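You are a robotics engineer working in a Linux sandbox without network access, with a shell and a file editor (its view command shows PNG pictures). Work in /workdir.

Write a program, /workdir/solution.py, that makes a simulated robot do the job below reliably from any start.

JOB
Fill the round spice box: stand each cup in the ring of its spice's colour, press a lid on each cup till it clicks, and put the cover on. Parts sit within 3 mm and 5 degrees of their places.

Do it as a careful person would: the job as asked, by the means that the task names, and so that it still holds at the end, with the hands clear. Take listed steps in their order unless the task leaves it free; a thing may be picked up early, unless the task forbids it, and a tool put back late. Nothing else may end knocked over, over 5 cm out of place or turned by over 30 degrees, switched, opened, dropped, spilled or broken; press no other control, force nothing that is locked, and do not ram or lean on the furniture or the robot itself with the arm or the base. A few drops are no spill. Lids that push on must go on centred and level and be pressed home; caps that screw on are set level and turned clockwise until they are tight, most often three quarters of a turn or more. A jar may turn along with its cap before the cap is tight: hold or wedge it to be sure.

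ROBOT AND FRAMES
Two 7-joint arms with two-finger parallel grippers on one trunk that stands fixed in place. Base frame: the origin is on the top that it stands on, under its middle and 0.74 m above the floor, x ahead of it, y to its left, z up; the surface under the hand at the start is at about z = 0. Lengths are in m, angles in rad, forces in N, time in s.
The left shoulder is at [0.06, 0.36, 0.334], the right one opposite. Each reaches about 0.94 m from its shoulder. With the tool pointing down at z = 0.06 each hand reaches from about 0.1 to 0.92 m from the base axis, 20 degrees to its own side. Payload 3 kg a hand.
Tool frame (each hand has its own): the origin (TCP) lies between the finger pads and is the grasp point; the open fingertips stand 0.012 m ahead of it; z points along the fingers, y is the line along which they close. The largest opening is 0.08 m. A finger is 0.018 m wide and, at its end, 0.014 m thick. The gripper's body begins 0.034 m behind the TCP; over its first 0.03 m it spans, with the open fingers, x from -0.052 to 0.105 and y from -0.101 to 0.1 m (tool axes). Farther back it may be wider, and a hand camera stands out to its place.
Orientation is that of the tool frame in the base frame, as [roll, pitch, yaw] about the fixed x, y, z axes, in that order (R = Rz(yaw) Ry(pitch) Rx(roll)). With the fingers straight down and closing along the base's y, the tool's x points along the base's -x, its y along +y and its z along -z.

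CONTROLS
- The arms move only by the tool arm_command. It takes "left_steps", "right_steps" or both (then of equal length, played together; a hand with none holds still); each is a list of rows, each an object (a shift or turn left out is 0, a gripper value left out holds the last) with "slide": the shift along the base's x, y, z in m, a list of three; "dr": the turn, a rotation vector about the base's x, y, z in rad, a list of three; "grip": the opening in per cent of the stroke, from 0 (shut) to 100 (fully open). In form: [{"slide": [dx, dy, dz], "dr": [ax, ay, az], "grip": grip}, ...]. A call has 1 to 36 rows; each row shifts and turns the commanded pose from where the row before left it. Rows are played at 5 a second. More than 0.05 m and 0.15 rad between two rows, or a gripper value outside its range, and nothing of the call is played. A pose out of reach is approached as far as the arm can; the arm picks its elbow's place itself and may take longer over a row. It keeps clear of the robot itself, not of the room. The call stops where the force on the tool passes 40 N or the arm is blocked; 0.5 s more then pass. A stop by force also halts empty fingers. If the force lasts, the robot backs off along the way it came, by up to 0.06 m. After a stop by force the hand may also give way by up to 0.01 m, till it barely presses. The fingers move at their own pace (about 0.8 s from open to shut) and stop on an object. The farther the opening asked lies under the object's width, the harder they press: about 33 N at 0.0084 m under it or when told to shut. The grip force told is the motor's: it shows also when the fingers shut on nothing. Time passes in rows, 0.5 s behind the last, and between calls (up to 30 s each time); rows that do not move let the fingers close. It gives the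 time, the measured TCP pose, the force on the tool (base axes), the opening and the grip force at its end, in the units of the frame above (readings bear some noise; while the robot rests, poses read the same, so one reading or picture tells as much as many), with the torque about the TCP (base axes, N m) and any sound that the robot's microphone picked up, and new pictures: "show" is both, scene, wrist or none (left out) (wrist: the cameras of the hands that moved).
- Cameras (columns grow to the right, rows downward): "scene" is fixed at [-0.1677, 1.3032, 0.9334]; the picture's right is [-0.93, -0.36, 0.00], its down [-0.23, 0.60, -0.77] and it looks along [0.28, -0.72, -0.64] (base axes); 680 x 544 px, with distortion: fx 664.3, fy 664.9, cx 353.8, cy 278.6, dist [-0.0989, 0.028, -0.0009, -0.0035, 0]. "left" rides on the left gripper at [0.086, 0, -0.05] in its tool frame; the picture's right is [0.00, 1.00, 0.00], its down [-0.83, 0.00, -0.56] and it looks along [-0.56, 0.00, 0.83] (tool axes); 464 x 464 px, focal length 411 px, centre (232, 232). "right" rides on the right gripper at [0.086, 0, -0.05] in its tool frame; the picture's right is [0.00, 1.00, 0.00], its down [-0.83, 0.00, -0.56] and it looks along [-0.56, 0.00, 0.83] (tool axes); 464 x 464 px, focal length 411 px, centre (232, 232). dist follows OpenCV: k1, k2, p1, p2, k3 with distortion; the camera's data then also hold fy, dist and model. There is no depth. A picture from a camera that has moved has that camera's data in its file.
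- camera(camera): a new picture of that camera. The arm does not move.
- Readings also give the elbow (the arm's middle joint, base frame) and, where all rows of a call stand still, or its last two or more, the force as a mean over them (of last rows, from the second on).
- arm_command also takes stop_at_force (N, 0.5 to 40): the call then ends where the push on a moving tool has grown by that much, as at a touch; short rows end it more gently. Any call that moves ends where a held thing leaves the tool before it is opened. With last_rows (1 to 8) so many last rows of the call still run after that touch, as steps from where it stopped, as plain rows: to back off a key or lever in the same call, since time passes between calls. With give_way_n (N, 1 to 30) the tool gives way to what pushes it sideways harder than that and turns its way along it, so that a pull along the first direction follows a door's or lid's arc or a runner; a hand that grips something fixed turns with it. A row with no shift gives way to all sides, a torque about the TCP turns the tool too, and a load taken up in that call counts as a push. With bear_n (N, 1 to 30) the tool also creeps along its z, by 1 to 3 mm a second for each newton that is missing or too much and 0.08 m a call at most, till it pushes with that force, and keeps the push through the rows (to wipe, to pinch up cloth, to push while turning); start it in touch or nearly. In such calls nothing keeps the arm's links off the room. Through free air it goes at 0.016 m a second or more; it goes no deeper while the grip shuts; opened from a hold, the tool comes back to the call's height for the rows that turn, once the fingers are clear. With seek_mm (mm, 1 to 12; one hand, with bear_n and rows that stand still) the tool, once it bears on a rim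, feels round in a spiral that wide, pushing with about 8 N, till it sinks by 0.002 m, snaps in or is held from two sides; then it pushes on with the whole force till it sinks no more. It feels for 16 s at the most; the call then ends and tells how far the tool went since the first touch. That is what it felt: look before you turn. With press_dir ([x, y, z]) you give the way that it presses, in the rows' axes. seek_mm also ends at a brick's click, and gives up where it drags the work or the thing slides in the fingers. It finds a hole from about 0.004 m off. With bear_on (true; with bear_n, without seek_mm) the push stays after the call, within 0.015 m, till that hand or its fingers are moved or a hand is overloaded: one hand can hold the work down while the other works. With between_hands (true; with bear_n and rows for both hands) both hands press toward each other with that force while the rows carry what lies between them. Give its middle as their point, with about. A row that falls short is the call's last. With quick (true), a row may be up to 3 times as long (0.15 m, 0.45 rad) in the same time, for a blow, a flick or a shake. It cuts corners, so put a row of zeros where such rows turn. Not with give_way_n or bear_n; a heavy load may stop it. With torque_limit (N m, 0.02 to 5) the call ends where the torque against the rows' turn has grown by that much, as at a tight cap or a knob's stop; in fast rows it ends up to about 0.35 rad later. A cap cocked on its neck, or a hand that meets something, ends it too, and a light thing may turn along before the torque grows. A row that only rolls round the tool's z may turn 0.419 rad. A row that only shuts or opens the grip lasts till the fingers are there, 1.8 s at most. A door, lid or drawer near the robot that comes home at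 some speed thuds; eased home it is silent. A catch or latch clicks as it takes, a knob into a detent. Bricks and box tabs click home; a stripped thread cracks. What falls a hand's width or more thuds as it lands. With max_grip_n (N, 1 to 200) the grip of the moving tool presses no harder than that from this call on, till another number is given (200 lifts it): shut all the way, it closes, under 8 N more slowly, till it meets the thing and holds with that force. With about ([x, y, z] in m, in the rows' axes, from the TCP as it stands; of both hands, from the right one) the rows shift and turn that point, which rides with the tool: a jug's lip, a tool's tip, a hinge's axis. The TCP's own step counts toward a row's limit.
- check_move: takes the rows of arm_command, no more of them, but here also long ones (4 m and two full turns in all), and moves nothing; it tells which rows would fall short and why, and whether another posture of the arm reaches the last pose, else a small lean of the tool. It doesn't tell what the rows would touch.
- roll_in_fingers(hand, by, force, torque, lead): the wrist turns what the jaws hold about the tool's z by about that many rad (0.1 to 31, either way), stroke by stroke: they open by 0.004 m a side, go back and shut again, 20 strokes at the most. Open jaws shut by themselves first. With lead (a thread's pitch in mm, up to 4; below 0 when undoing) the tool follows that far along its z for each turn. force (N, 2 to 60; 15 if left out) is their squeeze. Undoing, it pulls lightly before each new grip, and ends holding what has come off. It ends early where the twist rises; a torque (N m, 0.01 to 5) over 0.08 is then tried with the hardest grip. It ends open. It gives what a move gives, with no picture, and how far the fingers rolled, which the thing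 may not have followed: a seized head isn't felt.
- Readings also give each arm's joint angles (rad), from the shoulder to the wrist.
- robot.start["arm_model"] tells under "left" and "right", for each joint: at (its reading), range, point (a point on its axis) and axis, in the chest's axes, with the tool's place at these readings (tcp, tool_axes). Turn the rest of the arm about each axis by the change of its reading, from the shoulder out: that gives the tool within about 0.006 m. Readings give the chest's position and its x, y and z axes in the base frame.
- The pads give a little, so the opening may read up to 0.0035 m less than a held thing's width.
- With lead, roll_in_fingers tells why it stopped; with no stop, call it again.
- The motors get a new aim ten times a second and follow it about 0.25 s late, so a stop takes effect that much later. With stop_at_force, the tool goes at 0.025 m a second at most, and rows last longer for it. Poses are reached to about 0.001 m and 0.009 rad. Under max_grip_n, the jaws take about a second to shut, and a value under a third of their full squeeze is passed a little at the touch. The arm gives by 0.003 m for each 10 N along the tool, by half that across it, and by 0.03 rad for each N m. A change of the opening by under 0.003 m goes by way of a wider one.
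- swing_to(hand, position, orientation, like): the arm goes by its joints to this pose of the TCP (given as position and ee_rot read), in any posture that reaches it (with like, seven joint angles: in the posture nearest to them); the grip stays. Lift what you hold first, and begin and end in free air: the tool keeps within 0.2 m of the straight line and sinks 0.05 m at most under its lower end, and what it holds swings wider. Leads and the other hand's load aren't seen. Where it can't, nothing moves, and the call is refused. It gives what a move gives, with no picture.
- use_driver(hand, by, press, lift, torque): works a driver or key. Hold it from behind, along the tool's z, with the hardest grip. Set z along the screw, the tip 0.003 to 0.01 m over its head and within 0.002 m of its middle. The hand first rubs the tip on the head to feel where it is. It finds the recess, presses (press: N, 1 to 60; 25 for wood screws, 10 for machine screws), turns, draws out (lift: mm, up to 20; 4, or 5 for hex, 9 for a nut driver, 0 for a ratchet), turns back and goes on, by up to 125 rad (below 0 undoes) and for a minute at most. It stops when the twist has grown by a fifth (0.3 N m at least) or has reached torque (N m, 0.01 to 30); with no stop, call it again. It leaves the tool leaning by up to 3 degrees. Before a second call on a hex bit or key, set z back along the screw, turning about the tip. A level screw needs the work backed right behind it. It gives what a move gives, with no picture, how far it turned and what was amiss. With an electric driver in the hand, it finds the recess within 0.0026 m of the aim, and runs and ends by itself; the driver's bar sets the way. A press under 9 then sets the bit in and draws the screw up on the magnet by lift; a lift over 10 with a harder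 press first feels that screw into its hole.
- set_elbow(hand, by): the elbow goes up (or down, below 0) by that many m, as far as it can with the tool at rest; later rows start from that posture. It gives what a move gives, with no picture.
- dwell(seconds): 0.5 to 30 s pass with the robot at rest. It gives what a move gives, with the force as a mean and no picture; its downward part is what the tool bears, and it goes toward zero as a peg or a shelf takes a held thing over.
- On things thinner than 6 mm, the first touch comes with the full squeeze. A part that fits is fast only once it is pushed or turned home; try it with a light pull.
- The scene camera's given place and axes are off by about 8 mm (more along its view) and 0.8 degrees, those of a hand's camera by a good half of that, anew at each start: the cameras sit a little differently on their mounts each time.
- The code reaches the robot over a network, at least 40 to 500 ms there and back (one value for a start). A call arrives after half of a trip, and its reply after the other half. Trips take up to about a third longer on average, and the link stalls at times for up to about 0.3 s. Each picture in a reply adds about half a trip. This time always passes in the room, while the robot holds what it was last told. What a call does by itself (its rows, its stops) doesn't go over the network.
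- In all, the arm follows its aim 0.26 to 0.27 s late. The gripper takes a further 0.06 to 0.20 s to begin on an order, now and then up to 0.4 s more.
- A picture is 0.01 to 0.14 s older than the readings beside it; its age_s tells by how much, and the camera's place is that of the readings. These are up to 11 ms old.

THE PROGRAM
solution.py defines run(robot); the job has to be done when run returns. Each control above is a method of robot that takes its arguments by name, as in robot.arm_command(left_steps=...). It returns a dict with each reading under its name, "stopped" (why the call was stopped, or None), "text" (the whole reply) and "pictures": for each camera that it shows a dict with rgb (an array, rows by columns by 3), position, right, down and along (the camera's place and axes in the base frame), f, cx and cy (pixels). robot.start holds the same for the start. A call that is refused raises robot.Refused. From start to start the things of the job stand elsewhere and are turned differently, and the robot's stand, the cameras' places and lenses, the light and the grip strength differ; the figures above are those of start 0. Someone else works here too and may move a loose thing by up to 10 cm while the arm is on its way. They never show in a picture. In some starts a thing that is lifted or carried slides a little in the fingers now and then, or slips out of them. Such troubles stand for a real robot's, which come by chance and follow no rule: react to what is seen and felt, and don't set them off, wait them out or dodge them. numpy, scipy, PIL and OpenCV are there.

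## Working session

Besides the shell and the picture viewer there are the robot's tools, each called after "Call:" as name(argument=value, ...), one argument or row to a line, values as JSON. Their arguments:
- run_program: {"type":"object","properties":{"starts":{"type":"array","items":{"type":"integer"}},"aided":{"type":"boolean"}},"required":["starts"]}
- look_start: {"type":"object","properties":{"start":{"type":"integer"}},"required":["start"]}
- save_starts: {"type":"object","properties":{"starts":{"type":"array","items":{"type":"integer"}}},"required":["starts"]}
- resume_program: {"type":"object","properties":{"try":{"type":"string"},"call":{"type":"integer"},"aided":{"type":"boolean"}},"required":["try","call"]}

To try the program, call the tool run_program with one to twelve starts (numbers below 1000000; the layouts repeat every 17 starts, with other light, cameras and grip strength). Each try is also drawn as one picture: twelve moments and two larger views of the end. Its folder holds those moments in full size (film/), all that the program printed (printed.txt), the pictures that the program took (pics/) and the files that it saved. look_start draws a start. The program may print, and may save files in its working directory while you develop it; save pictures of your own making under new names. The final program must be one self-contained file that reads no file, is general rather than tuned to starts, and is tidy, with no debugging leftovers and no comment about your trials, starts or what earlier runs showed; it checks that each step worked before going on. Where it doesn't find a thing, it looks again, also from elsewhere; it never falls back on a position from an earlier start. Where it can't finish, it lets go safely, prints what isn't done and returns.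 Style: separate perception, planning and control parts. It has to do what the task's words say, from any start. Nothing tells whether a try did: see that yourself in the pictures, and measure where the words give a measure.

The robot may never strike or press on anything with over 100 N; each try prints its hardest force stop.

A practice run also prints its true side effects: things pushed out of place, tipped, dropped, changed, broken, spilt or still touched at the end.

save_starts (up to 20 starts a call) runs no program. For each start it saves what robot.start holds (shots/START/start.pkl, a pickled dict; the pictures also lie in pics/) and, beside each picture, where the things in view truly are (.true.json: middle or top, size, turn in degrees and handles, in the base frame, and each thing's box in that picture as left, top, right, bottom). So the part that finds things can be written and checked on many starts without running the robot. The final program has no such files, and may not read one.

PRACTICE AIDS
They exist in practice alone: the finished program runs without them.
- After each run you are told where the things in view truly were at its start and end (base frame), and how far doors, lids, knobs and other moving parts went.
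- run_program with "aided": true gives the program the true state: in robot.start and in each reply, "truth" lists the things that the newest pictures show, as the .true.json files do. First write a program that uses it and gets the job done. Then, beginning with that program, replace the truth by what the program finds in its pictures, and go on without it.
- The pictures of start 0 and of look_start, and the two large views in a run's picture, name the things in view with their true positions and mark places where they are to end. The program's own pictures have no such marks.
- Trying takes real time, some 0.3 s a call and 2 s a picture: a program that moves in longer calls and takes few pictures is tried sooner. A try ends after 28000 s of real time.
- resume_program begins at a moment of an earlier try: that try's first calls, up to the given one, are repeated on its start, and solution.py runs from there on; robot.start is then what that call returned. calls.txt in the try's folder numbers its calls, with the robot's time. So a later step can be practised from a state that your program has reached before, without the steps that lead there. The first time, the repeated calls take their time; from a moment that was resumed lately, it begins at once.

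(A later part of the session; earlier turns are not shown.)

```bash
cd /workdir; ls dev/src; wc -l dev/src/*; cat /tmp/mc1.txt | tail -20; pgrep -af w13
```

```text
a_model.py
b_see.py
c_find.py
d_measure.py
e_plan.py
f_ctl.py
g_job.py
   360 dev/src/a_model.py
   127 dev/src/b_see.py
   219 dev/src/c_find.py
   430 dev/src/d_measure.py
   416 dev/src/e_plan.py
    95 dev/src/f_ctl.py
   494 dev/src/g_job.py
  2141 total
120 19 17
FAIL 129 lid [ 0.52  -0.004  0.   ] box [0.335 0.04 ] gaps 0.057 0.015
129 30 35
133 46 51
```

```bash
cd /workdir; cat dev/src/g_job.py
```

```text
# ======================================================================================
# The job
# ======================================================================================

SAFE_HEIGHT = 0.42
# Bearing and reach from the arm's base of each spot that the survey looks at, the camera's distance and its slant.
SURVEY_VIEWS = {hand: [(side * bearing, 0.325, 0.56, -0.06) for bearing in (outmost, 0.3, -0.35, -1.05)]
                + [(side * bearing, 0.54, 0.5, 0.1) for bearing in (-0.5, 0.3)]
                for hand, side, outmost in (("left", 1, 1.1), ("right", -1, 0.85))}
# Distance, slant, yaw and sideways aim of the pictures of the box by which a camera is calibrated.
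CALIBRATION_VIEWS = ((0.3, 0.0, 0.7, 0.0), (0.2, 0.6, -0.6, 0.03), (0.22, 0.3, 0.6, -0.04),
                     (0.19, 0.6, 1.8, -0.03), (0.22, 0.3, 3.0, 0.04), (0.2, 0.5, 4.2, 0.0))
ENTRY = {"cup": 0.017, "lid": 0.011, "cover": 0.013}  # over its seat, a part is lined up at this height
PLAY = {"cup": 0.002, "lid": 0.0015, "cover": 0.0025}  # the radius of the spiral that works it in
LID_FORCE = 12
ATTEMPTS, ROUNDS, MOST_SEARCHES = 8, 4, 16


class Setback(Exception):
    """A step didn't go as planned; the job looks again and tries anew."""


class OutOfReach(Setback):
    """No part that would do can be taken for now."""


class Blocked(Setback):
    """The load doesn't get down onto its seat."""


def first_of(results):
    """The first result that is something; the later ones aren't worked out."""
    return next(filter(None, results), None)


def hands_near(spot):
    return sorted(HANDS, key=lambda hand: np.linalg.norm(spot - SHOULDER * MIRROR[hand]))


class Job:
    def __init__(self, robot):
        self.arms, self.planner, self.scene = Arms(robot), Planner(), Scene()
        self.load = None     # the grip on the part that a hand holds
        self.lost_at = None  # where a part has just gone missing
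        self.failed = []     # the stances from which a part wasn't got
        self.searches = 0    # of the whole table

    # ---- getting about

    def grip_of(self, hand):
        return self.load if self.load and self.load.hand == hand else None

    def follow(self, hand, goal):
        """Take one arm to a posture. False if there is no way or the robot refuses it."""
        if self.arms.refusals > 3:  # the robot finds no way out of this posture; a step up gives it another one
            self.arms.slide(hand, [self.arms.pose(hand)[0] + 0.03 * UP], stop_at_force=GUARD_FORCE)
        start, other_arm = self.arms.joints(hand), self.arms.joints(OTHER[hand])
        route = self.planner.route(hand, start, goal, other_arm, self.grip_of(hand))
        for posture in route or []:
            arrived = self.arms.swing(hand, posture)
            self.check_load()
            if not arrived:
                return False
        return route is not None

    def park(self, hand):
        goal = self.planner.waiting_posture(hand, self.grip_of(hand))
        return np.abs(self.arms.joints(hand) - goal).max() < 0.2 or self.follow(hand, goal)

    def travel(self, hand, goal):
        self.park(OTHER[hand])
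        return self.follow(hand, goal)

    def rise(self, hand):
        """Go up from wherever the hand is low, to a height at which it can travel."""
        position, rotation = self.arms.pose(hand)
        lowest = self.load.foot_at((position, rotation))[2] if self.grip_of(hand) else position[2] - 0.015
        if lowest < LOOSE_HEIGHT + TRAVEL_MARGIN:
            self.arms.slide(hand, way_up(position, rotation)[1:], stop_at_force=15)

    # ---- looking

    def look(self, hand, target, distance, slant, yaws):
        """A picture of a spot; None if the hand can't get to such a view."""
        if self.grip_of(hand):
            return None
        for posture in self.planner.viewpoints(hand, target, distance, slant, yaws, self.arms.joints(hand)):
            if self.travel(hand, posture):
                if self.arms.opening(hand) < FULL_OPENING - 0.003:
                    self.arms.set_opening(hand, FULL_OPENING)
                return self.arms.picture(hand)
        return None

    def look_from_above(self, spot, distance):
        return first_of(self.look(hand, spot, distance, slant, ANY_YAW[::3])
                        for hand in hands_near(spot) for slant in (0.1, 0.4))

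    def survey(self, swivel=0.0):
        """Pictures of the whole table from high up."""
        views = []
        for hand, rounds in SURVEY_VIEWS.items():
            base = SHOULDER * MIRROR[hand] * LEVEL
            for bearing, reach, height, slant in rounds:
                views.append(self.look(hand, base + reach * heading(bearing + swivel), height, slant,
                                       bearing + swivel + np.array([0, -0.2, 0.2])))
        return [view for view in views if view]

    def read_survey(self, views):
        self.scene.parts = []
        for hand in {view.hand for view in views}:
            self.arms.wood_hues[hand] = wood_hue([view for view in views if view.hand == hand])
        for view in views:
            view.correct(self.arms.corrections[view.hand])
            view.wood = self.arms.wood_hues[view.hand]
            update_parts(self.scene, view, 0.33)
        self.scene.forget_doubles(SURE_TRUST)
        self.planner.set_clutter(clutter_heights(views, self.scene.cylinders() + list(STAND)))

    def sight_box(self, views):
        known = self.scene.box or Box(np.zeros(3), 0.0)
        found = [sighting for view in views if (sighting := find_box(view, known, view.aim(), 0.33))]
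        if found:
            self.scene.box = max(found, key=lambda sighting: sighting[0])[1]
        return bool(found)

    def calibrate_cameras(self):
        """A hand that is too far off for a view takes it from another side, or leans its camera towards the box."""
        views = []
        for hand in HANDS:
            for distance, slant, yaw, aside in CALIBRATION_VIEWS:
                yaw = yaw * MIRROR[hand][1]
                aim = self.scene.box.centre + RING_HEIGHT * UP + aside * heading(yaw + np.pi / 2)
                choices = [(slant, yaw + np.linspace(-0.5, 0.5, 5))]
                choices += [(slant - more, ANY_YAW[::2]) for more in (0, 0.3, 0.6, 0.9)]
                views.append(first_of(self.look(hand, aim, distance, *choice) for choice in choices))
        result = calibrate([view for view in views if view], self.scene.box)
        if result:
            self.arms.corrections, self.scene.box = result
        return bool(result)

    def get_to_know_the_table(self):
        for hand in HANDS:
            position = self.arms.pose(hand)[0]
            self.arms.slide(hand, [np.r_[position[:2], max(position[2], SAFE_HEIGHT)]], step=0.04)
        for swivel in (0.0, 0.3, -0.3):
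            views = self.survey(swivel)
            if self.sight_box(views):
                self.read_survey(views)
                if self.calibrate_cameras():
                    self.read_survey(views)
                    return True
        return False

    def look_round(self, spot, distance):
        """Pictures of a spot from above and from up to three sides."""
        views = [self.look_from_above(spot, distance)]
        for yaw in (1.05, -1.05, np.pi):
            views.append(first_of(self.look(hand, spot, distance, slant, yaw + np.linspace(-0.7, 0.7, 5))
                                  for slant in (0.6, 0.35) for hand in hands_near(spot)))
        return [view for view in views if view]

    def look_for_fallen(self, kind, spice, areas):
        """Search these areas, in their order, for a part that lies any way round."""
        found = []
        for spot, reach in areas:
            views = self.look_round(spot + 0.025 * UP, 0.33 if kind == "cover" else 0.28)
            if len(views) > 1:
                self.scene.box = locate_box(views[0], self.scene.box) or self.scene.box
                found.append(replace(FallenPartSearch(views, self.scene, kind, spot, reach).find(), spice=spice))
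                note("fallen?", found[-1], found[-1].middle, found[-1].axis, found[-1].trust)
                if found[-1].trust > CONCLUSIVE_SCORE:
                    break
        part = max(found, key=lambda part: part.trust, default=None)
        if part and part.trust > FALLEN_SCORE:
            ring = seat_taken_by(part, self.scene.box, self.arms.clicks)
            if ring is None:
                self.scene.parts.append(replace(part, trust=CERTAIN))
            elif part.trust > SEATED_SCORE:
                self.scene.box = self.scene.box.with_part(kind, ring)

    def is_missing(self, kind, spice):
        """Whether fewer such parts are known than are needed. What stands among the clutter may only look like one."""
        box, parts = self.scene.box, self.scene.matching(kind, spice)
        known = sum(part.trust > SURE_TRUST and not self.planner.is_cluttered(part.foot) for part in parts)
        return known < sum(kind != "cup" or box.spices[ring] == spice for ring in box.lacking(kind))

    def search(self, kind, spice):
        """Look for a part that is missing: where it was last, then all over the table, then among fallen things."""
        lost_at, self.lost_at = self.lost_at, None
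        view = lost_at is not None and self.look_from_above(lost_at * LEVEL, 0.4)
        if view:
            update_parts(self.scene, view, 0.25)
            note("looked", *[p for p in self.scene.parts if np.linalg.norm(p.foot - view.aim()) < 0.15])
        if not self.is_missing(kind, spice) or self.searches >= MOST_SEARCHES:
            return
        self.searches += 1
        views = self.survey(self.planner.random.choice([0.0, 0.2]))
        self.scene.parts = [part for part in self.scene.parts if (part.kind, part.fallen) != (kind, True)]
        for view in views:
            update_parts(self.scene, view, 0.33)
        self.scene.forget_doubles()
        if self.is_missing(kind, spice):
            sure = replace(self.scene, parts=[part for part in self.scene.parts if part.trust > SURE_TRUST])
            heights = clutter_heights(views, sure.cylinders() + list(STAND))
            spots = new_spots(heights, self.planner.heights)
            note("new spots", *spots)
            self.look_for_fallen(kind, spice, search_areas(kind, self.scene.box, lost_at, spots))
            if self.is_missing(kind, spice):  # it may have been taken for clutter
                self.planner.set_clutter(np.minimum(heights, self.planner.heights))

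    def find_box_again(self):
        view = self.look_from_above(self.scene.box.centre, 0.4)
        if not (view and self.sight_box([view])) and not self.sight_box(self.survey()):
            raise Setback("the box isn't to be seen")
        view = self.look_from_above(self.scene.box.centre, 0.26)
        self.scene.box = (view and locate_box(view, self.scene.box)) or self.scene.box

    # ---- taking a part

    def lose(self, part, reason):
        self.scene.remove(part)
        if not part.fallen:
            self.scene.refuted.append(part)
        self.lost_at = part.foot
        raise Setback(reason)

    def check_load(self):
        if self.load and self.arms.opening(self.load.hand) < self.load.width - 0.005:
            self.lost_at, self.load = self.load.foot_at(self.arms.pose(self.load.hand)), None
            raise Setback("it has left the fingers")

    def measure_load(self, view):
        if not self.load.askew:
            grip, score = locate_held(view, self.load)
            note("held", (grip.foot - self.load.foot) * 1e3, round(grip.lean - self.load.lean, 3), round(score, 2))
            self.load = grip if score > FAIR_SCORE else self.load

    def pick_up(self, kind, spice, ring):
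        """Take a part that would do. Gives the stance on which it is to be brought down."""
        joints = {hand: self.arms.joints(hand) for hand in HANDS}
        for part in self.scene.matching(kind, spice)[:3]:
            for take, put in chain([] if part.fallen else self.planner.transfers(part, self.scene, ring, joints),
                                   self.planner.rescues(part, self.scene, joints, self.failed)):
                note("take", part, take, put)
                if self.travel(take.grip.hand, take.high):
                    self.failed.append(take)
                    self.grasp(part, take)
                    self.failed.pop()
                    return put
        raise OutOfReach("none is found within reach")

    def check_place(self, view, part, reach, least_score):
        """Where the picture shows the part, which should still stand about where it was seen."""
        fix = locate(view, part.kind, part.foot, reach)
        note("place", fix, (fix.foot - part.foot) * 1e3)
        if fix.score < least_score:
            self.lose(part, "it isn't where it was seen")
        return fix.foot

    def lined_up(self, part, stance):
        """The stance moved to where a picture from above the part shows it."""
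        view = self.arms.picture(stance.grip.hand)
        upturned = seen_upturned(view, part, 0.008)
        if upturned:
            self.scene.remove(part)
            self.scene.parts.append(upturned)
            raise Setback("it lies upside down")
        part.foot = self.check_place(view, part, 0.008, FAIR_SCORE)
        update_parts(self.scene, view, 0.15)
        if part.kind == "cup" and spice_in(view, part.foot) not in (part.spice, None):
            self.lose(part, "it holds another spice")
        shift = np.linalg.norm((part.foot - stance.foot)[:2])
        stance = replace(stance, foot=part.foot + stance.foot[2] * UP)
        if shift > 0.012 or not self.planner.still_fits(stance, self.scene, part):
            raise Setback("things aren't placed as they were")
        return stance

    def descend(self, part, stance):
        """Bring the open fingers down round a part, with a look at each stage of the way if it stands upright."""
        hand = stance.grip.hand
        low, rotation = stance.grip.tool_poses(stance.foot + 0.004 * UP, stance.yaw)
        for point, least_score in zip(way_up(low, rotation)[1::-1], (0.33, POOR_SCORE)):
            if not self.arms.slide(hand, [point], rotation, stop_at_force=GUARD_FORCE):
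                self.lose(part, "the fingers met something on the way down")
            camera_height = (point + rotation @ CAMERA_PLACE - part.middle)[2]
            if not part.fallen and camera_height > 0.025:  # from lower down the camera sees it edge-on
                self.check_place(self.arms.picture(hand), part, 0.002, least_score)
        self.arms.bring_foot(stance.grip, stance.foot)
        note("at grasp", (stance.grip.foot_at(self.arms.pose(hand)) - stance.foot) * 1e3)

    def grasp(self, part, stance):
        hand = stance.grip.hand
        self.arms.set_opening(hand, stance.opening)
        self.descend(part, stance if part.fallen else self.lined_up(part, stance))
        self.arms.set_opening(hand, 0)
        note("closed", self.arms.opening(hand))
        grip = stance.grip.taken(part, self.arms.pose(hand))
        if abs(self.arms.opening(hand) - grip.width) > (0.004 if part.fallen else 0.003):
            self.arms.set_opening(hand, stance.opening)
            self.lose(part, "the fingers didn't close on it")
        self.load, self.arms.clicks = grip, 0
        self.scene.remove(part)
        way = way_up(*self.arms.pose(hand))[1:]
        if part.fallen:  # it may be wedged, and a quick pull would take the box along
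            self.arms.slide(hand, [way.pop(0)], step=2 * CREEP)
        self.arms.slide(hand, way)
        self.check_load()

    # ---- bringing it down

    def lower(self, foot, yaw, entry):
        """Bring the load down until it is lined up at this height over a spot. False if it meets something."""
        low, rotation = self.load.tool_poses(foot, yaw)
        way = [way_up(low, rotation)[1], low + entry * UP]
        free = (self.arms.slide(self.load.hand, way, rotation, stop_at_force=GUARD_FORCE)
                and self.arms.bring_foot(self.load, foot + entry * UP))
        self.check_load()
        return free

    def let_go(self):
        grip, self.load = self.load, None
        self.arms.set_opening(grip.hand, open_to_release(grip))
        self.arms.slide(grip.hand, way_up(*self.arms.pose(grip.hand))[1:], stop_at_force=GUARD_FORCE)

    def set_down(self, stance, spice):
        """Stand the load on the table."""
        hand, kind = self.load.hand, self.load.kind
        view = self.arms.picture(hand)
        self.measure_load(view)
        update_parts(self.scene, view.past(self.load), 0.15)
        if not self.planner.still_fits(stance, self.scene):
            raise Setback("the spot for it isn't free")
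        free = self.lower(stance.foot, stance.yaw, 0.005)
        self.arms.push_down(hand, 0.008, TOUCH_FORCE)
        foot = self.load.foot_at(self.arms.pose(hand)) * LEVEL
        if self.load.askew or not free:
            self.lost_at = foot
        else:
            self.scene.parts.append(Part(kind, foot, spice, trust=CERTAIN))
        self.let_go()

    def find_seat(self, view, stance, ring):
        """Where the load's foot is to go, by a picture from above the seat."""
        kind, view = self.load.kind, view.past(self.load)
        box = locate_box(view, self.scene.box)
        if box is None:
            self.find_box_again()
            raise Setback("the box has been moved")
        self.scene.box, seat = box, locate_seat(view, box, kind, ring)
        note("box", (seat - stance.foot) * 1e3)
        if (np.linalg.norm(seat - stance.foot) > 0.012 or abs(self.load.lean - stance.grip.lean) > 0.1
                or not self.planner.seat_stances(self.load, self.scene, ring, np.array([stance.yaw]))):
            raise Setback("the box or the hold isn't as planned")
        return seat

    def push_home(self, seat):
        """Push the load down on its seat and work it in where it catches.

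        A lid is home when it clicks, a cup when it stops at the right depth. The cover may rest
        on one side and yet seem deep enough, so it is always worked in.
        """
        hand, kind, aim = self.load.hand, self.load.kind, seat

        def miss():
            return aim - self.load.foot_at(self.arms.pose(hand))

        for attempt, force in enumerate(TOUCH_FORCE * np.array([1, 1, 1.5, 3.0])):
            if attempt:
                self.arms.work_in(hand, miss() * LEVEL, PLAY[kind])
                note("worked", -miss() * 1e3, self.arms.force(hand))
                aim = aim + 0.0005 * (self.arms.force(hand) * LEVEL).clip(-2, 2)
            touched = self.arms.push_down(hand, max(-miss()[2], 0) + 0.004, force)
            self.check_load()
            note("pushed", (self.load.foot_at(self.arms.pose(hand)) - seat) * 1e3, self.arms.clicks, self.arms.force(hand), touched)
            if kind == "lid" and self.arms.clicks:
                self.arms.push_down(hand, 0.006, LID_FORCE)
                return True
            if kind != "lid" and touched and abs(miss()[2]) < 0.004 and (kind == "cup" or attempt):
                return True
        return False

    def check_seated(self, hand, kind, ring):
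        """Count the part as fitted if pictures show it on its seat. It takes several to see the cover's tilt."""
        if kind == "cover":
            return self.look_for_fallen(kind, "", search_areas(kind, self.scene.box))
        box = self.scene.box.with_part(kind, ring)
        more_views = (self.look_from_above(box.ring(ring), distance) for distance in (0.18, 0.25))
        view = first_of(view for view in chain([self.arms.picture(hand)], more_views)
                        if view and is_in_place(view, box, kind, ring))
        if view:
            self.scene.box = confirm_box(view, box) or box

    def seat(self, stance, ring):
        """Put the load in its place, let go, and look whether it has stayed there."""
        hand, kind = self.load.hand, self.load.kind
        view = self.arms.picture(hand)
        self.measure_load(view)
        seat = self.find_seat(view, stance, ring)
        if not self.lower(seat, stance.yaw, ENTRY[kind]):
            raise Blocked("it met something on the way down")
        note("entry", (self.load.foot_at(self.arms.pose(hand)) - seat) * 1e3)
        if not self.push_home(seat):
            raise Blocked("it didn't go home")
        self.let_go()
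        self.check_seated(hand, kind, ring)
        if ring in self.scene.box.lacking(kind):
            self.lost_at = seat
            raise Setback("it isn't to be seen in its place")

    def carry_to(self, stances):
        """Take the load to the first of these stances that the arm gets to."""
        for stance in stances:
            if self.travel(self.load.hand, stance.high):
                return stance
        raise Setback("there is no way on with it")

    def ways_on(self, ring=None):
        """Stances for the load: over its seat in this ring if it can get there, else over the table."""
        if ring is not None:
            yield from self.planner.to_seat(self.load, self.scene, ring, self.arms.joints(self.load.hand))
        yield from self.planner.to_table(self.load, self.scene, self.arms.joints(self.load.hand), self.load.hand)

    def recover(self, name, setback):
        print(f"{name}: {setback}")
        for hand in HANDS:
            self.rise(hand)

    def put_aside(self, spice):
        """Stand any load on the table; with no way there, let it down where it is."""
        for _ in range(3):
            try:
                if self.load:
                    self.set_down(self.carry_to(self.ways_on()), spice)
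            except Setback as setback:
                self.recover("putting it aside", setback)
        if self.load:
            height = self.load.foot_at(self.arms.pose(self.load.hand))[2]
            self.arms.push_down(self.load.hand, height + 0.003, TOUCH_FORCE)
            self.let_go()

    # ---- the job as a whole

    def fit(self, kind, ring):
        """Bring the part that belongs in this ring, or on the box, to its seat. It ends with empty hands."""
        spice = self.scene.box.spices[ring] if kind == "cup" else ""
        blocked = 0
        for _ in range(ATTEMPTS):
            try:
                if not self.load and (self.lost_at is not None or not self.scene.matching(kind, spice)):
                    self.search(kind, spice)
                if ring not in self.scene.box.lacking(kind):
                    return
                planned = [] if self.load else [self.pick_up(kind, spice, ring)]
                stance = self.carry_to(chain(planned, self.ways_on(ring)))
                if stance.on_box:
                    return self.seat(stance, ring)
                self.set_down(stance, spice)
            except Setback as setback:
                self.recover(f"{spice} {kind}".strip(), setback)
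                blocked += isinstance(setback, Blocked)
                if isinstance(setback, OutOfReach) or blocked > 1:
                    break
        self.put_aside(spice)

    def fill_box(self):
        """Cups, lids, cover. A part that can't be fitted now gets another turn after the others of its kind."""
        for kind in SHAPES:
            for again in range(ROUNDS):
                if again and self.scene.box.lacking(kind):
                    self.lost_at = self.scene.box.centre
                for ring in self.scene.box.lacking(kind):
                    self.fit(kind, ring)
            if self.scene.box.lacking(kind):
                return

    def report(self):
        box = self.scene.box
        if box is None or not box.spices:
            return "Not done: the box wasn't found, so nothing was moved."
        undone = [f"the {box.spices[ring]} {kind}" for kind in ("cup", "lid") for ring in box.lacking(kind)]
        return "Done." if box.covered else f"Not fitted: {', '.join(undone + ['the cover'])}."

    def work(self):
        if self.get_to_know_the_table():
            self.fill_box()
        for hand in HANDS:
            self.park(hand)
        print(self.report())


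def run(robot):
    Job(robot).work()
```

```bash
cd /workdir; cat dev/src/a_model.py dev/src/b_see.py
```

```text
"""Fill the round spice box: each cup into its ring, a lid on each cup, then the cover.

The file has five parts: the model of the robot and the things, perception (pictures to
places), planning (places to joint paths), control (paths and touches to robot calls) and
the job itself. Lengths are in m, angles in rad, forces in N.
"""
from dataclasses import dataclass, field, replace
from functools import cached_property
from itertools import chain, product

import cv2
import numpy as np
from scipy import ndimage
from scipy.optimize import differential_evolution, least_squares, linear_sum_assignment
from scipy.spatial.distance import cdist
from scipy.spatial.transform import Rotation

# ======================================================================================
# Model: the robot
# ======================================================================================

HANDS = ("left", "right")
OTHER = {"left": "right", "right": "left"}
UP = np.array([0.0, 0.0, 1.0])
LEVEL = np.array([1.0, 1.0, 0.0])

# The left arm is the mirror image of the right one, so one chain serves for both.
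MIRROR = {"left": np.array([1.0, -1.0, 1.0]), "right": np.ones(3)}
SHOULDER = np.array([0.06, -0.36, 0.334])
CHAIN = ((0, 0, 0), (0, 0, -1), (0, 0.316, 1), (0.0825, 0, 1),  # offset, length, quarter twists
         (-0.0825, 0.384, -1), (0, 0, 1), (0.088, 0, 1))
TOOL_LENGTH = 0.207
JOINT_SIGN = np.array([1, 1, 1, -1, 1, -1, 1.0])
JOINT_ZERO = np.array([0, 0, 0, 0, 0, np.pi, np.pi])
JOINT_LOW = np.array([-2.862, -1.727, -2.862, 0.105, -2.862, -0.575, -3.647])
JOINT_HIGH = np.array([2.862, 1.727, 2.862, 3.036, 2.862, 3.124, 2.076])
FULL_OPENING = 0.08
CAMERA_PLACE = np.array([0.086, 0.0, -0.05])
CAMERA_LEAN = 0.596  # between the camera's line of sight and the fingers
RIGHTING_LEANS, RIGHTING_ROLL = (-0.5, 0.8), 0.5  # so far the hand turns to stand a fallen part up
OVERTURNING_LEANS = (-0.7, 0.8)  # and so far to stand an upturned lid on its edge, which it holds higher up

# Spheres that cover the arm: link (7 is the tool), centre in its frame, radius.
ARM_SPHERES = np.array([
    (0, 0, -.08, 0, .06), (0, 0, -.03, 0, .06), (0, 0, 0, -.07, .06), (0, 0, 0, -.12, .06),
    (0, 0, 0, -.17, .06), (1, 0, 0, .03, .06), (1, 0, 0, .08, .06), (1, 0, -.07, .03, .055),
    (1, 0, -.12, 0, .06), (1, 0, -.17, 0, .06), (2, 0, 0, -.1, .06), (2, 0, 0, -.06, .05),
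    (2, .08, .06, 0, .055), (2, .08, .02, 0, .055), (3, 0, 0, .02, .055), (3, 0, 0, .06, .055),
    (3, -.08, .06, 0, .055), (3, -.08, .095, 0, .06), (4, 0, 0, -.22, .06), (4, 0, .05, -.18, .05),
    (4, 0, .08, -.14, .035), (4, 0, .085, -.1, .035), (4, 0, .09, -.05, .035), (4, 0, .055, 0, .05),
    (4, 0, .08, 0, .05), (5, 0, 0, 0, .05), (5, .085, -.01, 0, .048), (5, .085, .035, 0, .048),
    (6, 0, 0, .07, .048), (6, 0, .06, .082, .03), (6, 0, -.06, .082, .03), (7, .095, 0, -.062, .022),
    (7, .055, 0, -.08, .015), (7, -.035, 0, -.062, .025), (7, 0, .035, -.01, .022), (7, 0, -.035, -.01, .022),
    *[(7, 0, y, z, .028) for y in (-.078, -.026, .026, .078) for z in (-.058, -.09)]])
SPHERE_LINK = ARM_SPHERES[:, 0].astype(int)
SPHERE_RADIUS = ARM_SPHERES[:, 4]
SELF_PAIRS = np.nonzero(SPHERE_LINK[:, None] - SPHERE_LINK[None, :] >= 3)

# Upright cylinders (x, y, radius, top) that cover the two arm bases, which taper upwards, and the mast between them.
ARM_BASE = ((0.035, 0.103, 0.03), (0.04, 0.093, 0.06), (0.045, 0.084, 0.095), (0.05, 0.074, 0.16), (-0.02, 0.085, 0.13))
STAND = np.array([(x, y, radius, top) for x, radius, top in ARM_BASE for y in (0.36, -0.36)]
                 + [(0, 0, 0.058, 0.07), (0, 0, 0.05, 0.11), (-0.005, 0, 0.027, 0.2), (-0.03, 0, 0.027, 0.35),
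                    (-0.06, 0, 0.04, 1.5)])


def unit(v):
    return v / np.linalg.norm(v, axis=-1, keepdims=True)


def wrap(angle):
    return (angle + np.pi) % (2 * np.pi) - np.pi


def heading(angle):
    """Level unit vectors at these angles from the x axis."""
    angle = np.asarray(angle, float)
    return np.stack([np.cos(angle), np.sin(angle), np.zeros_like(angle)], -1)


def turn(axis, angle):
    """Rotation matrices about the x (0), y (1) or z (2) axis."""
    angle = np.asarray(angle, float)
    i, j = (axis + 1) % 3, (axis + 2) % 3
    m = np.zeros(angle.shape + (3, 3))
    m[..., axis, axis] = 1
    m[..., i, i] = m[..., j, j] = np.cos(angle)
    m[..., j, i] = np.sin(angle)
    m[..., i, j] = -np.sin(angle)
    return m


def tool_rotation(yaw, lean):
    """Fingers down and closing level; a positive lean lifts the camera's side of the hand."""
    return turn(2, yaw) @ turn(1, np.pi + np.asarray(lean))


def link_frames(hand, joints):
    """Axes (n, 8, 3, 3) and origins (n, 8, 3) of the seven links and the tool."""
    angles = np.atleast_2d(joints) * JOINT_SIGN + JOINT_ZERO
    axes, origins = np.empty((len(angles), 8, 3, 3)), np.empty((len(angles), 8, 3))
    rot, at = np.eye(3)[None], SHOULDER
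    for i, (offset, length, twist) in enumerate(CHAIN):
        at = at + offset * rot[:, :, 0]
        rot = rot @ turn(0, twist * np.pi / 2) @ turn(2, angles[:, i])
        at = at + length * rot[:, :, 2]
        axes[:, i], origins[:, i] = rot, at
    axes[:, 7], origins[:, 7] = rot * MIRROR[hand], at + TOOL_LENGTH * rot[:, :, 2]
    return axes * MIRROR[hand][:, None], origins * MIRROR[hand]


def tool_pose(hand, joints):
    axes, origins = link_frames(hand, joints)
    return origins[:, 7], axes[:, 7]


def arm_spheres(axes, origins):
    return origins[:, SPHERE_LINK] + np.einsum("nmij,mj->nmi", axes[:, SPHERE_LINK], ARM_SPHERES[:, 1:4])


def tool_jacobian(hand, joints):
    """Tool position, tool axes and the Jacobian (n, 6, 7) of shift and turn."""
    axes, origins = link_frames(hand, joints)
    spin = axes[:, :7, :, 2] * JOINT_SIGN[:, None] * MIRROR[hand][1]
    shift = np.cross(spin, origins[:, 7:] - origins[:, :7])
    return origins[:, 7], axes[:, 7], np.concatenate([shift, spin], 2).transpose(0, 2, 1)


def joint_margin(joints):
    return np.minimum(joints - JOINT_LOW, JOINT_HIGH - joints)


def all_postures(hand, position, rotation, last_joint):
    """The four joint solutions (4, n, 7) for tool poses and angles of the last joint; NaN if none."""
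    position, rotation = position * MIRROR[hand], rotation * MIRROR[hand] * MIRROR[hand][:, None]
    q7 = last_joint + np.pi
    wrist_axes = rotation @ turn(2, -q7) @ turn(0, -np.pi / 2)
    back = SHOULDER - (position - TOOL_LENGTH * rotation[:, :, 2] - CHAIN[6][0] * wrist_axes[:, :, 0])
    upper, fore = complex(-CHAIN[3][0], -CHAIN[2][1]), complex(CHAIN[4][0], CHAIN[4][1])
    solutions = []
    with np.errstate(invalid="ignore"):
        bend = np.arccos((abs(upper) ** 2 + abs(fore) ** 2 - (back ** 2).sum(1)) / (2 * abs(upper * fore)))
        q4 = wrap(np.angle(upper / fore) + bend)
        in_elbow = upper * np.exp(-1j * q4) - fore
        in_wrist = np.einsum("nji,nj->ni", wrist_axes, back)
        roll = np.arcsin(in_wrist[:, 2] / in_elbow.real)
        for q5 in (roll, np.pi - roll):
            q6 = np.arctan2(in_elbow.imag, in_elbow.real * np.cos(q5)) - np.arctan2(in_wrist[:, 1], in_wrist[:, 0])
            rest = turn(0, np.pi / 2) @ turn(2, q4) @ turn(1, q5) @ turn(2, q6)
            m = wrist_axes @ rest.transpose(0, 2, 1)
            for s in (1, -1):
                q1, q3 = np.arctan2(s * m[:, 1, 2], s * m[:, 0, 2]), np.arctan2(s * m[:, 2, 1], -s * m[:, 2, 0])
                solutions.append(np.stack([q1, s * np.arccos(m[:, 2, 2]), q3, q4, q5, q6, q7], 1))
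    middle = (JOINT_LOW + JOINT_HIGH) / 2
    return middle + wrap((np.array(solutions) - JOINT_ZERO) * JOINT_SIGN - middle)


def least_step(jacobian, error):
    """The smallest damped joint step that takes out the error."""
    flipped = jacobian.transpose(0, 2, 1)
    gram = jacobian @ flipped + 1e-5 * np.eye(jacobian.shape[1])
    step = (flipped @ np.linalg.solve(gram, error[..., None]))[..., 0]
    return step * np.minimum(1, 0.3 / (np.abs(step).max(1, keepdims=True) + 1e-9))


def hand_outline(opening, spacing=0.035):
    """Points on the edges of the gripper and its camera, at most so far apart, and on its fingers; tool frame."""
    def along(start, end):
        return np.linspace(start, end, int(np.linalg.norm(np.subtract(end, start)) / spacing) + 2)

    flank = np.vstack([along((0.021, -0.034), (0.025, -0.065))[:-1], along((0.025, -0.065), (0.025, -0.099))])
    camera = np.vstack([along((0.087, -0.043), (0.105, -0.055))[:-1], along((0.105, -0.055), (0.111, -0.071))])
    back = along((-0.052, -0.042), (-0.052, -0.08))
    profiles = ((flank, 0.1), (flank * (-1, 1), 0.1), (camera, 0.015), (back, 0.018))
    body = [(x, y, z) for profile, half_width in profiles for x, z in profile for y in along(-half_width, half_width)]
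    sections = ((0.012, 0.014), (0.003, 0.014), (-0.006, 0.014), (-0.014, 0.02), (-0.022, 0.026))
    fingers = [(x, side * (opening / 2 + share * thick), z) for z, thick in sections for side in (-1, 1)
               for x, share in ((-0.009, 0), (0.009, 0), (-0.009, 1), (0, 1), (0.009, 1))]
    tips = [(x, side * (opening / 2 + y), 0.012) for x in (-0.009, 0.009) for side in (-1, 1) for y in (0.005, 0.009)]
    return np.array(body + fingers + tips)  # so close at the tips that the box's wall can't pass between them


# ======================================================================================
# Model: the things
# ======================================================================================

@dataclass(frozen=True)
class Shape:
    radius: float
    height: float
    grip_width: float   # the opening that is read while it is held
    grip_height: float  # of the fingertips' lowest corner over its foot
    seat: float         # height of its foot when it is in its place


SHAPES = {"cup": Shape(0.024, 0.040, 0.047, 0.024, 0.004),
          "lid": Shape(0.025, 0.012, 0.0495, 0.0022, 0.037),
          "cover": Shape(0.1085, 0.055, 0.029, 0.037, 0.026)}
BOX_RADIUS, BOX_BORE, BOX_HEIGHT = 0.1075, 0.1017, 0.035
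RING_RADIUS, RING_HEIGHT, RING_SPACING = 0.028, 0.0165, 0.0635
SPICES = ("salt", "turmeric", "chilli", "cardamom", "pepper", "coriander", "cinnamon")
RING_SPOTS = np.vstack([np.zeros(3), RING_SPACING * heading(np.arange(6) * np.pi / 3)])


def half_height(kind, cosine):
    """From a part's middle down to its lowest point, when its axis has this cosine with the vertical."""
    return SHAPES[kind].height / 2 * np.abs(cosine) + SHAPES[kind].radius * np.sqrt(1 - np.minimum(cosine ** 2, 1))


@dataclass(eq=False)
class Part:
    """A cup, a lid or the cover. It stands upright on the table unless it has fallen."""
    kind: str
    foot: np.ndarray
    spice: str = ""
    trust: float = 0.0  # the scores of its sightings, summed
    fallen: bool = False
    axis: np.ndarray = field(default_factory=UP.copy)

    @property
    def middle(self):
        return self.foot + SHAPES[self.kind].height / 2 * self.axis

    def cylinders(self):
        shape, (x, y, z) = SHAPES[self.kind], self.middle
        if self.kind == "cover" and not self.fallen:
            return [(x, y, shape.radius, 0.03), (x, y, 0.015, shape.height)]
        return [(x, y, shape.radius + 0.005 * self.fallen, z + half_height(self.kind, self.axis[2]))]


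@dataclass
class Box:
    """The spice box. Ring 0 is the middle one, rings 1 to 6 go round it from the yaw on."""
    centre: np.ndarray
    yaw: float
    spices: tuple = ()
    filled: frozenset = frozenset()
    lidded: frozenset = frozenset()
    covered: bool = False

    def with_part(self, kind, index):
        return replace(self, filled=self.filled | {index}, lidded=self.lidded | ({index} if kind == "lid" else set()),
                       covered=kind == "cover")

    def lacking(self, kind):
        """The rings that are still to get such a part; the cover counts for the middle one."""
        done = {"cup": self.filled, "lid": self.lidded, "cover": range(0 if self.covered else 1, 7)}[kind]
        return [index for index in range(7) if index not in done]

    def ring(self, index):
        return self.centre + turn(2, self.yaw) @ RING_SPOTS[index]

    def state(self, index):
        return "lid" if index in self.lidded else "cup" if index in self.filled else "empty"

    def seat(self, kind, index):
        return self.ring(index) + SHAPES[kind].seat * UP

    def cylinders(self, but=None):
        """Its wall, the rings that are filled, and the cups in them with their lids."""
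        cup, lid = SHAPES["cup"], SHAPES["lid"]
        return ([(*self.centre[:2], BOX_RADIUS, BOX_HEIGHT, BOX_BORE)]
                + [(*self.ring(i)[:2], RING_RADIUS, RING_HEIGHT) for i in self.filled]
                + [(*self.ring(i)[:2], cup.radius, cup.seat + cup.height) for i in self.filled - {but}]
                + [(*self.ring(i)[:2], lid.radius, lid.seat + lid.height) for i in self.lidded - {but}])


@dataclass(frozen=True, eq=False)
class Grip:
    """How a part sits in a hand: it is upright at this lean, with its foot here in the tool frame.

    A fallen part may still be askew then, and the foot is the point under its middle. One that
    is pinched between its top and its bottom is righted by a roll of the hand, not by a lean.
    """
    hand: str
    kind: str
    lean: float
    foot: np.ndarray
    askew: float = 0.0
    roll: float = 0.0

    @property
    def frame(self):
        """The part's x, y and z axes as rows, in the tool frame."""
        return tool_rotation(0, self.lean) @ turn(0, self.roll)

    @property
    def axis(self):
        return self.frame[2]

    @property
    def width(self):
        return SHAPES[self.kind].height if self.roll else SHAPES[self.kind].grip_width

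    def tool_poses(self, foot, yaw):
        rotation = turn(2, yaw) @ self.frame
        return foot - rotation @ self.foot, rotation

    def taken(self, part, tool):
        """The grip that fingers in this pose get on a part; they centre and square it as they close."""
        position, rotation = tool
        x, y, z = part.axis @ rotation
        if abs(y) > 0.7:
            grip, cosine = replace(self, lean=0.0, roll=-RIGHTING_ROLL * np.sign(y)), np.sin(RIGHTING_ROLL)
        else:
            lean = wrap(np.arctan2(x, -z) - np.mean(RIGHTING_LEANS)) + np.mean(RIGHTING_LEANS)
            limits = OVERTURNING_LEANS if part.kind == "lid" and part.axis[2] < -0.9 else RIGHTING_LEANS
            grip = replace(self, lean=np.clip(lean, *limits) if part.fallen else lean)
            cosine = np.cos(lean - grip.lean)
        middle = (part.middle - position) @ rotation * [1, 0, 1]
        return replace(grip, foot=middle - half_height(part.kind, cosine) * grip.axis, askew=np.arccos(cosine))

    def changed(self, change):
        """After the part's top has shifted (three values, in the part's axes) and it has leant about that point."""
        height, leant = SHAPES[self.kind].height, replace(self, lean=self.lean + change[3])
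        return replace(leant, foot=self.foot + height * (self.axis - leant.axis) + change[:3] @ self.frame)

    def foot_at(self, tool):
        return tool[0] + tool[1] @ self.foot

    def outline(self):
        """Points round the part's foot, in the tool frame."""
        return self.foot + SHAPES[self.kind].radius * heading(np.arange(12) * np.pi / 6) @ self.frame


@dataclass
class Scene:
    """All that is known of the loose things."""
    box: Box = None
    parts: list = field(default_factory=list)
    refuted: list = field(default_factory=list)  # parts that weren't as they seemed when a hand came for them

    def is_credible(self, part):
        """No part stands in the box's place, or in a fallen one's, or where its like has twice proved false."""
        def near(others, reach):
            return [other for other in others if np.linalg.norm((part.foot - other.middle)[:2]) < reach]

        errors = [other for other in near(self.refuted, 0.012) if (other.kind, other.spice) == (part.kind, part.spice)]
        return (np.linalg.norm(part.foot - self.box.centre) > BOX_RADIUS + SHAPES[part.kind].radius - 0.015
                and not any(other.fallen for other in near(self.parts, 0.03)) and len(errors) < 2)

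    def remove(self, part):
        self.parts = [other for other in self.parts if other is not part]

    def matching(self, kind, spice):
        """The parts of this kind and spice, the surest first."""
        parts = [part for part in self.parts if (part.kind, part.spice) == (kind, spice)]
        return sorted(parts, key=lambda part: -part.trust)

    def forget_doubles(self, most_trust=np.inf):
        """There is one cup of each spice; a second one is something else that looks like it."""
        for ring, spice in enumerate(self.box.spices):
            for part in self.matching("cup", spice)[ring not in self.box.filled:]:
                if part.trust < most_trust:
                    self.remove(part)

    def part_cylinders(self, but=None):
        return [cylinder for part in self.parts if part is not but for cylinder in part.cylinders()]

    def cylinders(self, but=None):
        return self.part_cylinders(but) + [(*self.box.centre[:2], BOX_RADIUS, BOX_HEIGHT)] + self.box.cylinders()[1:]


# ======================================================================================
# Perception
# ======================================================================================

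class View:
    """A wrist picture, its camera's corrected place and the hue that the table's wood has in it.

    Colours are kept as logarithms.
    """

    def __init__(self, hand, picture, tool, opening, correction, wood):
        self.hand, self.picture, self.tool, self.opening, self.wood = hand, picture, tool, opening, wood
        self.colour = np.log(picture["rgb"].astype(np.float32) + 8)
        self.correct(correction)
        inner = opening / 2 - (0.0003 if correction.any() else 0.008)
        finger = np.array([(x, y, z) for x in (-0.0105, 0.0105) for z, outer in ((0.0135, 0.019), (-0.025, 0.07))
                           for y in (inner, opening / 2 + outer)])
        for side in (1, -1):
            self.blank(finger * [1, side, 1], 0 if correction.any() else 25)

    def blank(self, points, margin):
        """Blank out what lies behind a body with these corners in the tool frame."""
        hull = cv2.convexHull(self.project(self.tool[0] + points @ self.tool[1].T).round().astype(np.int32))
        cv2.fillConvexPoly(self.colour, hull - [0, margin], (np.nan,) * 3)
        cv2.fillConvexPoly(self.colour, hull + [0, margin], (np.nan,) * 3)

    def past(self, grip):
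        """The same picture with the held part blanked out; of the cover only the knob hides anything."""
        view = View(self.hand, self.picture, self.tool, self.opening, self.correction, self.wood)
        shape = SHAPES[grip.kind]
        rim = (shape.grip_width / 2 + 0.002) * heading(np.arange(24) * np.pi / 12)
        points = np.vstack([rim + (0.028 if grip.kind == "cover" else 0) * UP, rim + shape.height * UP])
        view.blank(grip.foot + points @ grip.frame, 2)
        return view

    def correct(self, correction):
        """Apply a shift and a turn, both in the camera's own axes, to its given place."""
        axes = np.column_stack([self.picture[key] for key in ("right", "down", "along")])
        self.correction = correction
        self.position = self.picture["position"] + axes @ correction[:3]
        self.axes = axes @ Rotation.from_rotvec(correction[3:]).as_matrix()

    def project(self, points):
        local = (points - self.position) @ self.axes
        centre = np.array([self.picture["cx"], self.picture["cy"]]) - 0.5
        return centre + self.picture["f"] * local[..., :2] / np.maximum(local[..., 2:], 1e-3)

    def rays(self):
        """The direction in which each pixel looks."""
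        row, column = np.indices(self.colour.shape[:2]) + 0.5
        local = [column - self.picture["cx"], row - self.picture["cy"], np.full(row.shape, self.picture["f"])]
        return np.stack(local, -1) @ self.axes.T

    def sample(self, points):
        """The colours at a table of points; NaN where the picture doesn't show them."""
        pixels = self.project(points).clip(-9, 9999).astype(np.float32)
        return cv2.remap(self.colour, pixels, None, cv2.INTER_LINEAR, borderValue=(np.nan,) * 3)

    @cached_property
    def edges(self):
        """At each pixel the direction across an edge, as a doubled angle, up to 1 long for a strong one."""
        smooth = cv2.GaussianBlur(self.colour, (3, 3), 0.6)
        slope = np.nan_to_num(cv2.Scharr(smooth, -1, 1, 0) + 1j * cv2.Scharr(smooth, -1, 0, 1)) / 32
        power = (np.abs(slope) ** 2).sum(2)
        doubled = (slope ** 2).sum(2) / (0.5 * power + 1.2 * cv2.GaussianBlur(power, (7, 7), 1.5) + 0.03 ** 2)
        return np.dstack([doubled.real, doubled.imag]).astype(np.float32)

    def pixel_size(self, point):
        return np.linalg.norm(point - self.position) / self.picture["f"]

    def aim(self, height=0.0):
        """Where the line of sight meets this height."""
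        return self.position + self.axes[:, 2] * (height - self.position[2]) / self.axes[2, 2]

    def shows(self, points):
        return ~np.isnan(self.sample(points[None])[0, :, 0])

    def median_colour(self, centre, inner, outer):
        """Of a level disc or annulus; NaN if less than half of it shows."""
        points = centre + np.linspace(inner, outer, 8)[:, None, None] * heading(np.arange(40) * np.pi / 20)
        colours = self.sample(points).reshape(-1, 3)
        colours = colours[~np.isnan(colours[:, 0])]
        return np.median(colours, 0) if len(colours) > 160 else np.full(3, np.nan)


def level_grid(centre, half, step):
    line = np.arange(-round(half / step), round(half / step) + 1) * step
    x, y = np.meshgrid(line, line)
    return centre + np.stack([x, y, np.zeros_like(x)], -1)


class Plan:
    """A picture redrawn as seen from straight above, true to scale at one height."""

    def __init__(self, view, centre, half, step):
        self.step, self.points = step, level_grid(centre, half, step)
        blur = 0.7 * max(1.0, view.pixel_size(centre) / step)
        colour = cv2.GaussianBlur(view.sample(self.points), (7, 7), blur)
        slope = (cv2.Sobel(colour, -1, 1, 0) + 1j * cv2.Sobel(colour, -1, 0, 1)) * blur / 8
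        self.known = (~np.isnan(slope[..., 0])).astype(np.float32)
        self.slope = np.nan_to_num(slope)

    def along_circle(self, values, radius, order):
        """At each point, the mean round it of the values' part that points away from it."""
        reach = int(radius / self.step) + 2
        y, x = np.mgrid[-reach:reach + 1, -reach:reach + 1]
        band = np.clip(1.2 - np.abs(np.hypot(x, y) - radius / self.step), 0, 1)
        kernel = band / band.sum() * np.exp(1j * order * np.arctan2(y, x))
        return sum(cv2.filter2D(np.float32(part(values)), -1, np.float32(part(kernel)), borderType=cv2.BORDER_CONSTANT)
                   for part in (np.real, np.imag))

    def roundness(self, radius):
        """How much of a circle round each point lies on an edge of any colour (up to 1)."""
        doubled = (self.slope ** 2).sum(2) / ((np.abs(self.slope) ** 2).sum(2) + 0.03 ** 2)
        return self.along_circle(doubled, radius, 2)

    def brightening(self, radius):
        """How much of a circle round each point has brighter steel just outside (-1 to 1)."""
        blue = self.slope[..., 2]
        return self.along_circle(blue / np.hypot(np.abs(blue), 0.02), radius, 1)

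    def peaks(self, score, least, apart):
        size = 2 * int(apart / self.step) + 1
        top = (score >= cv2.dilate(score, np.ones((size, size), np.uint8))) & (score > least)
        return sorted(zip(score[top].tolist(), self.points[top]), key=lambda peak: -peak[0])
```

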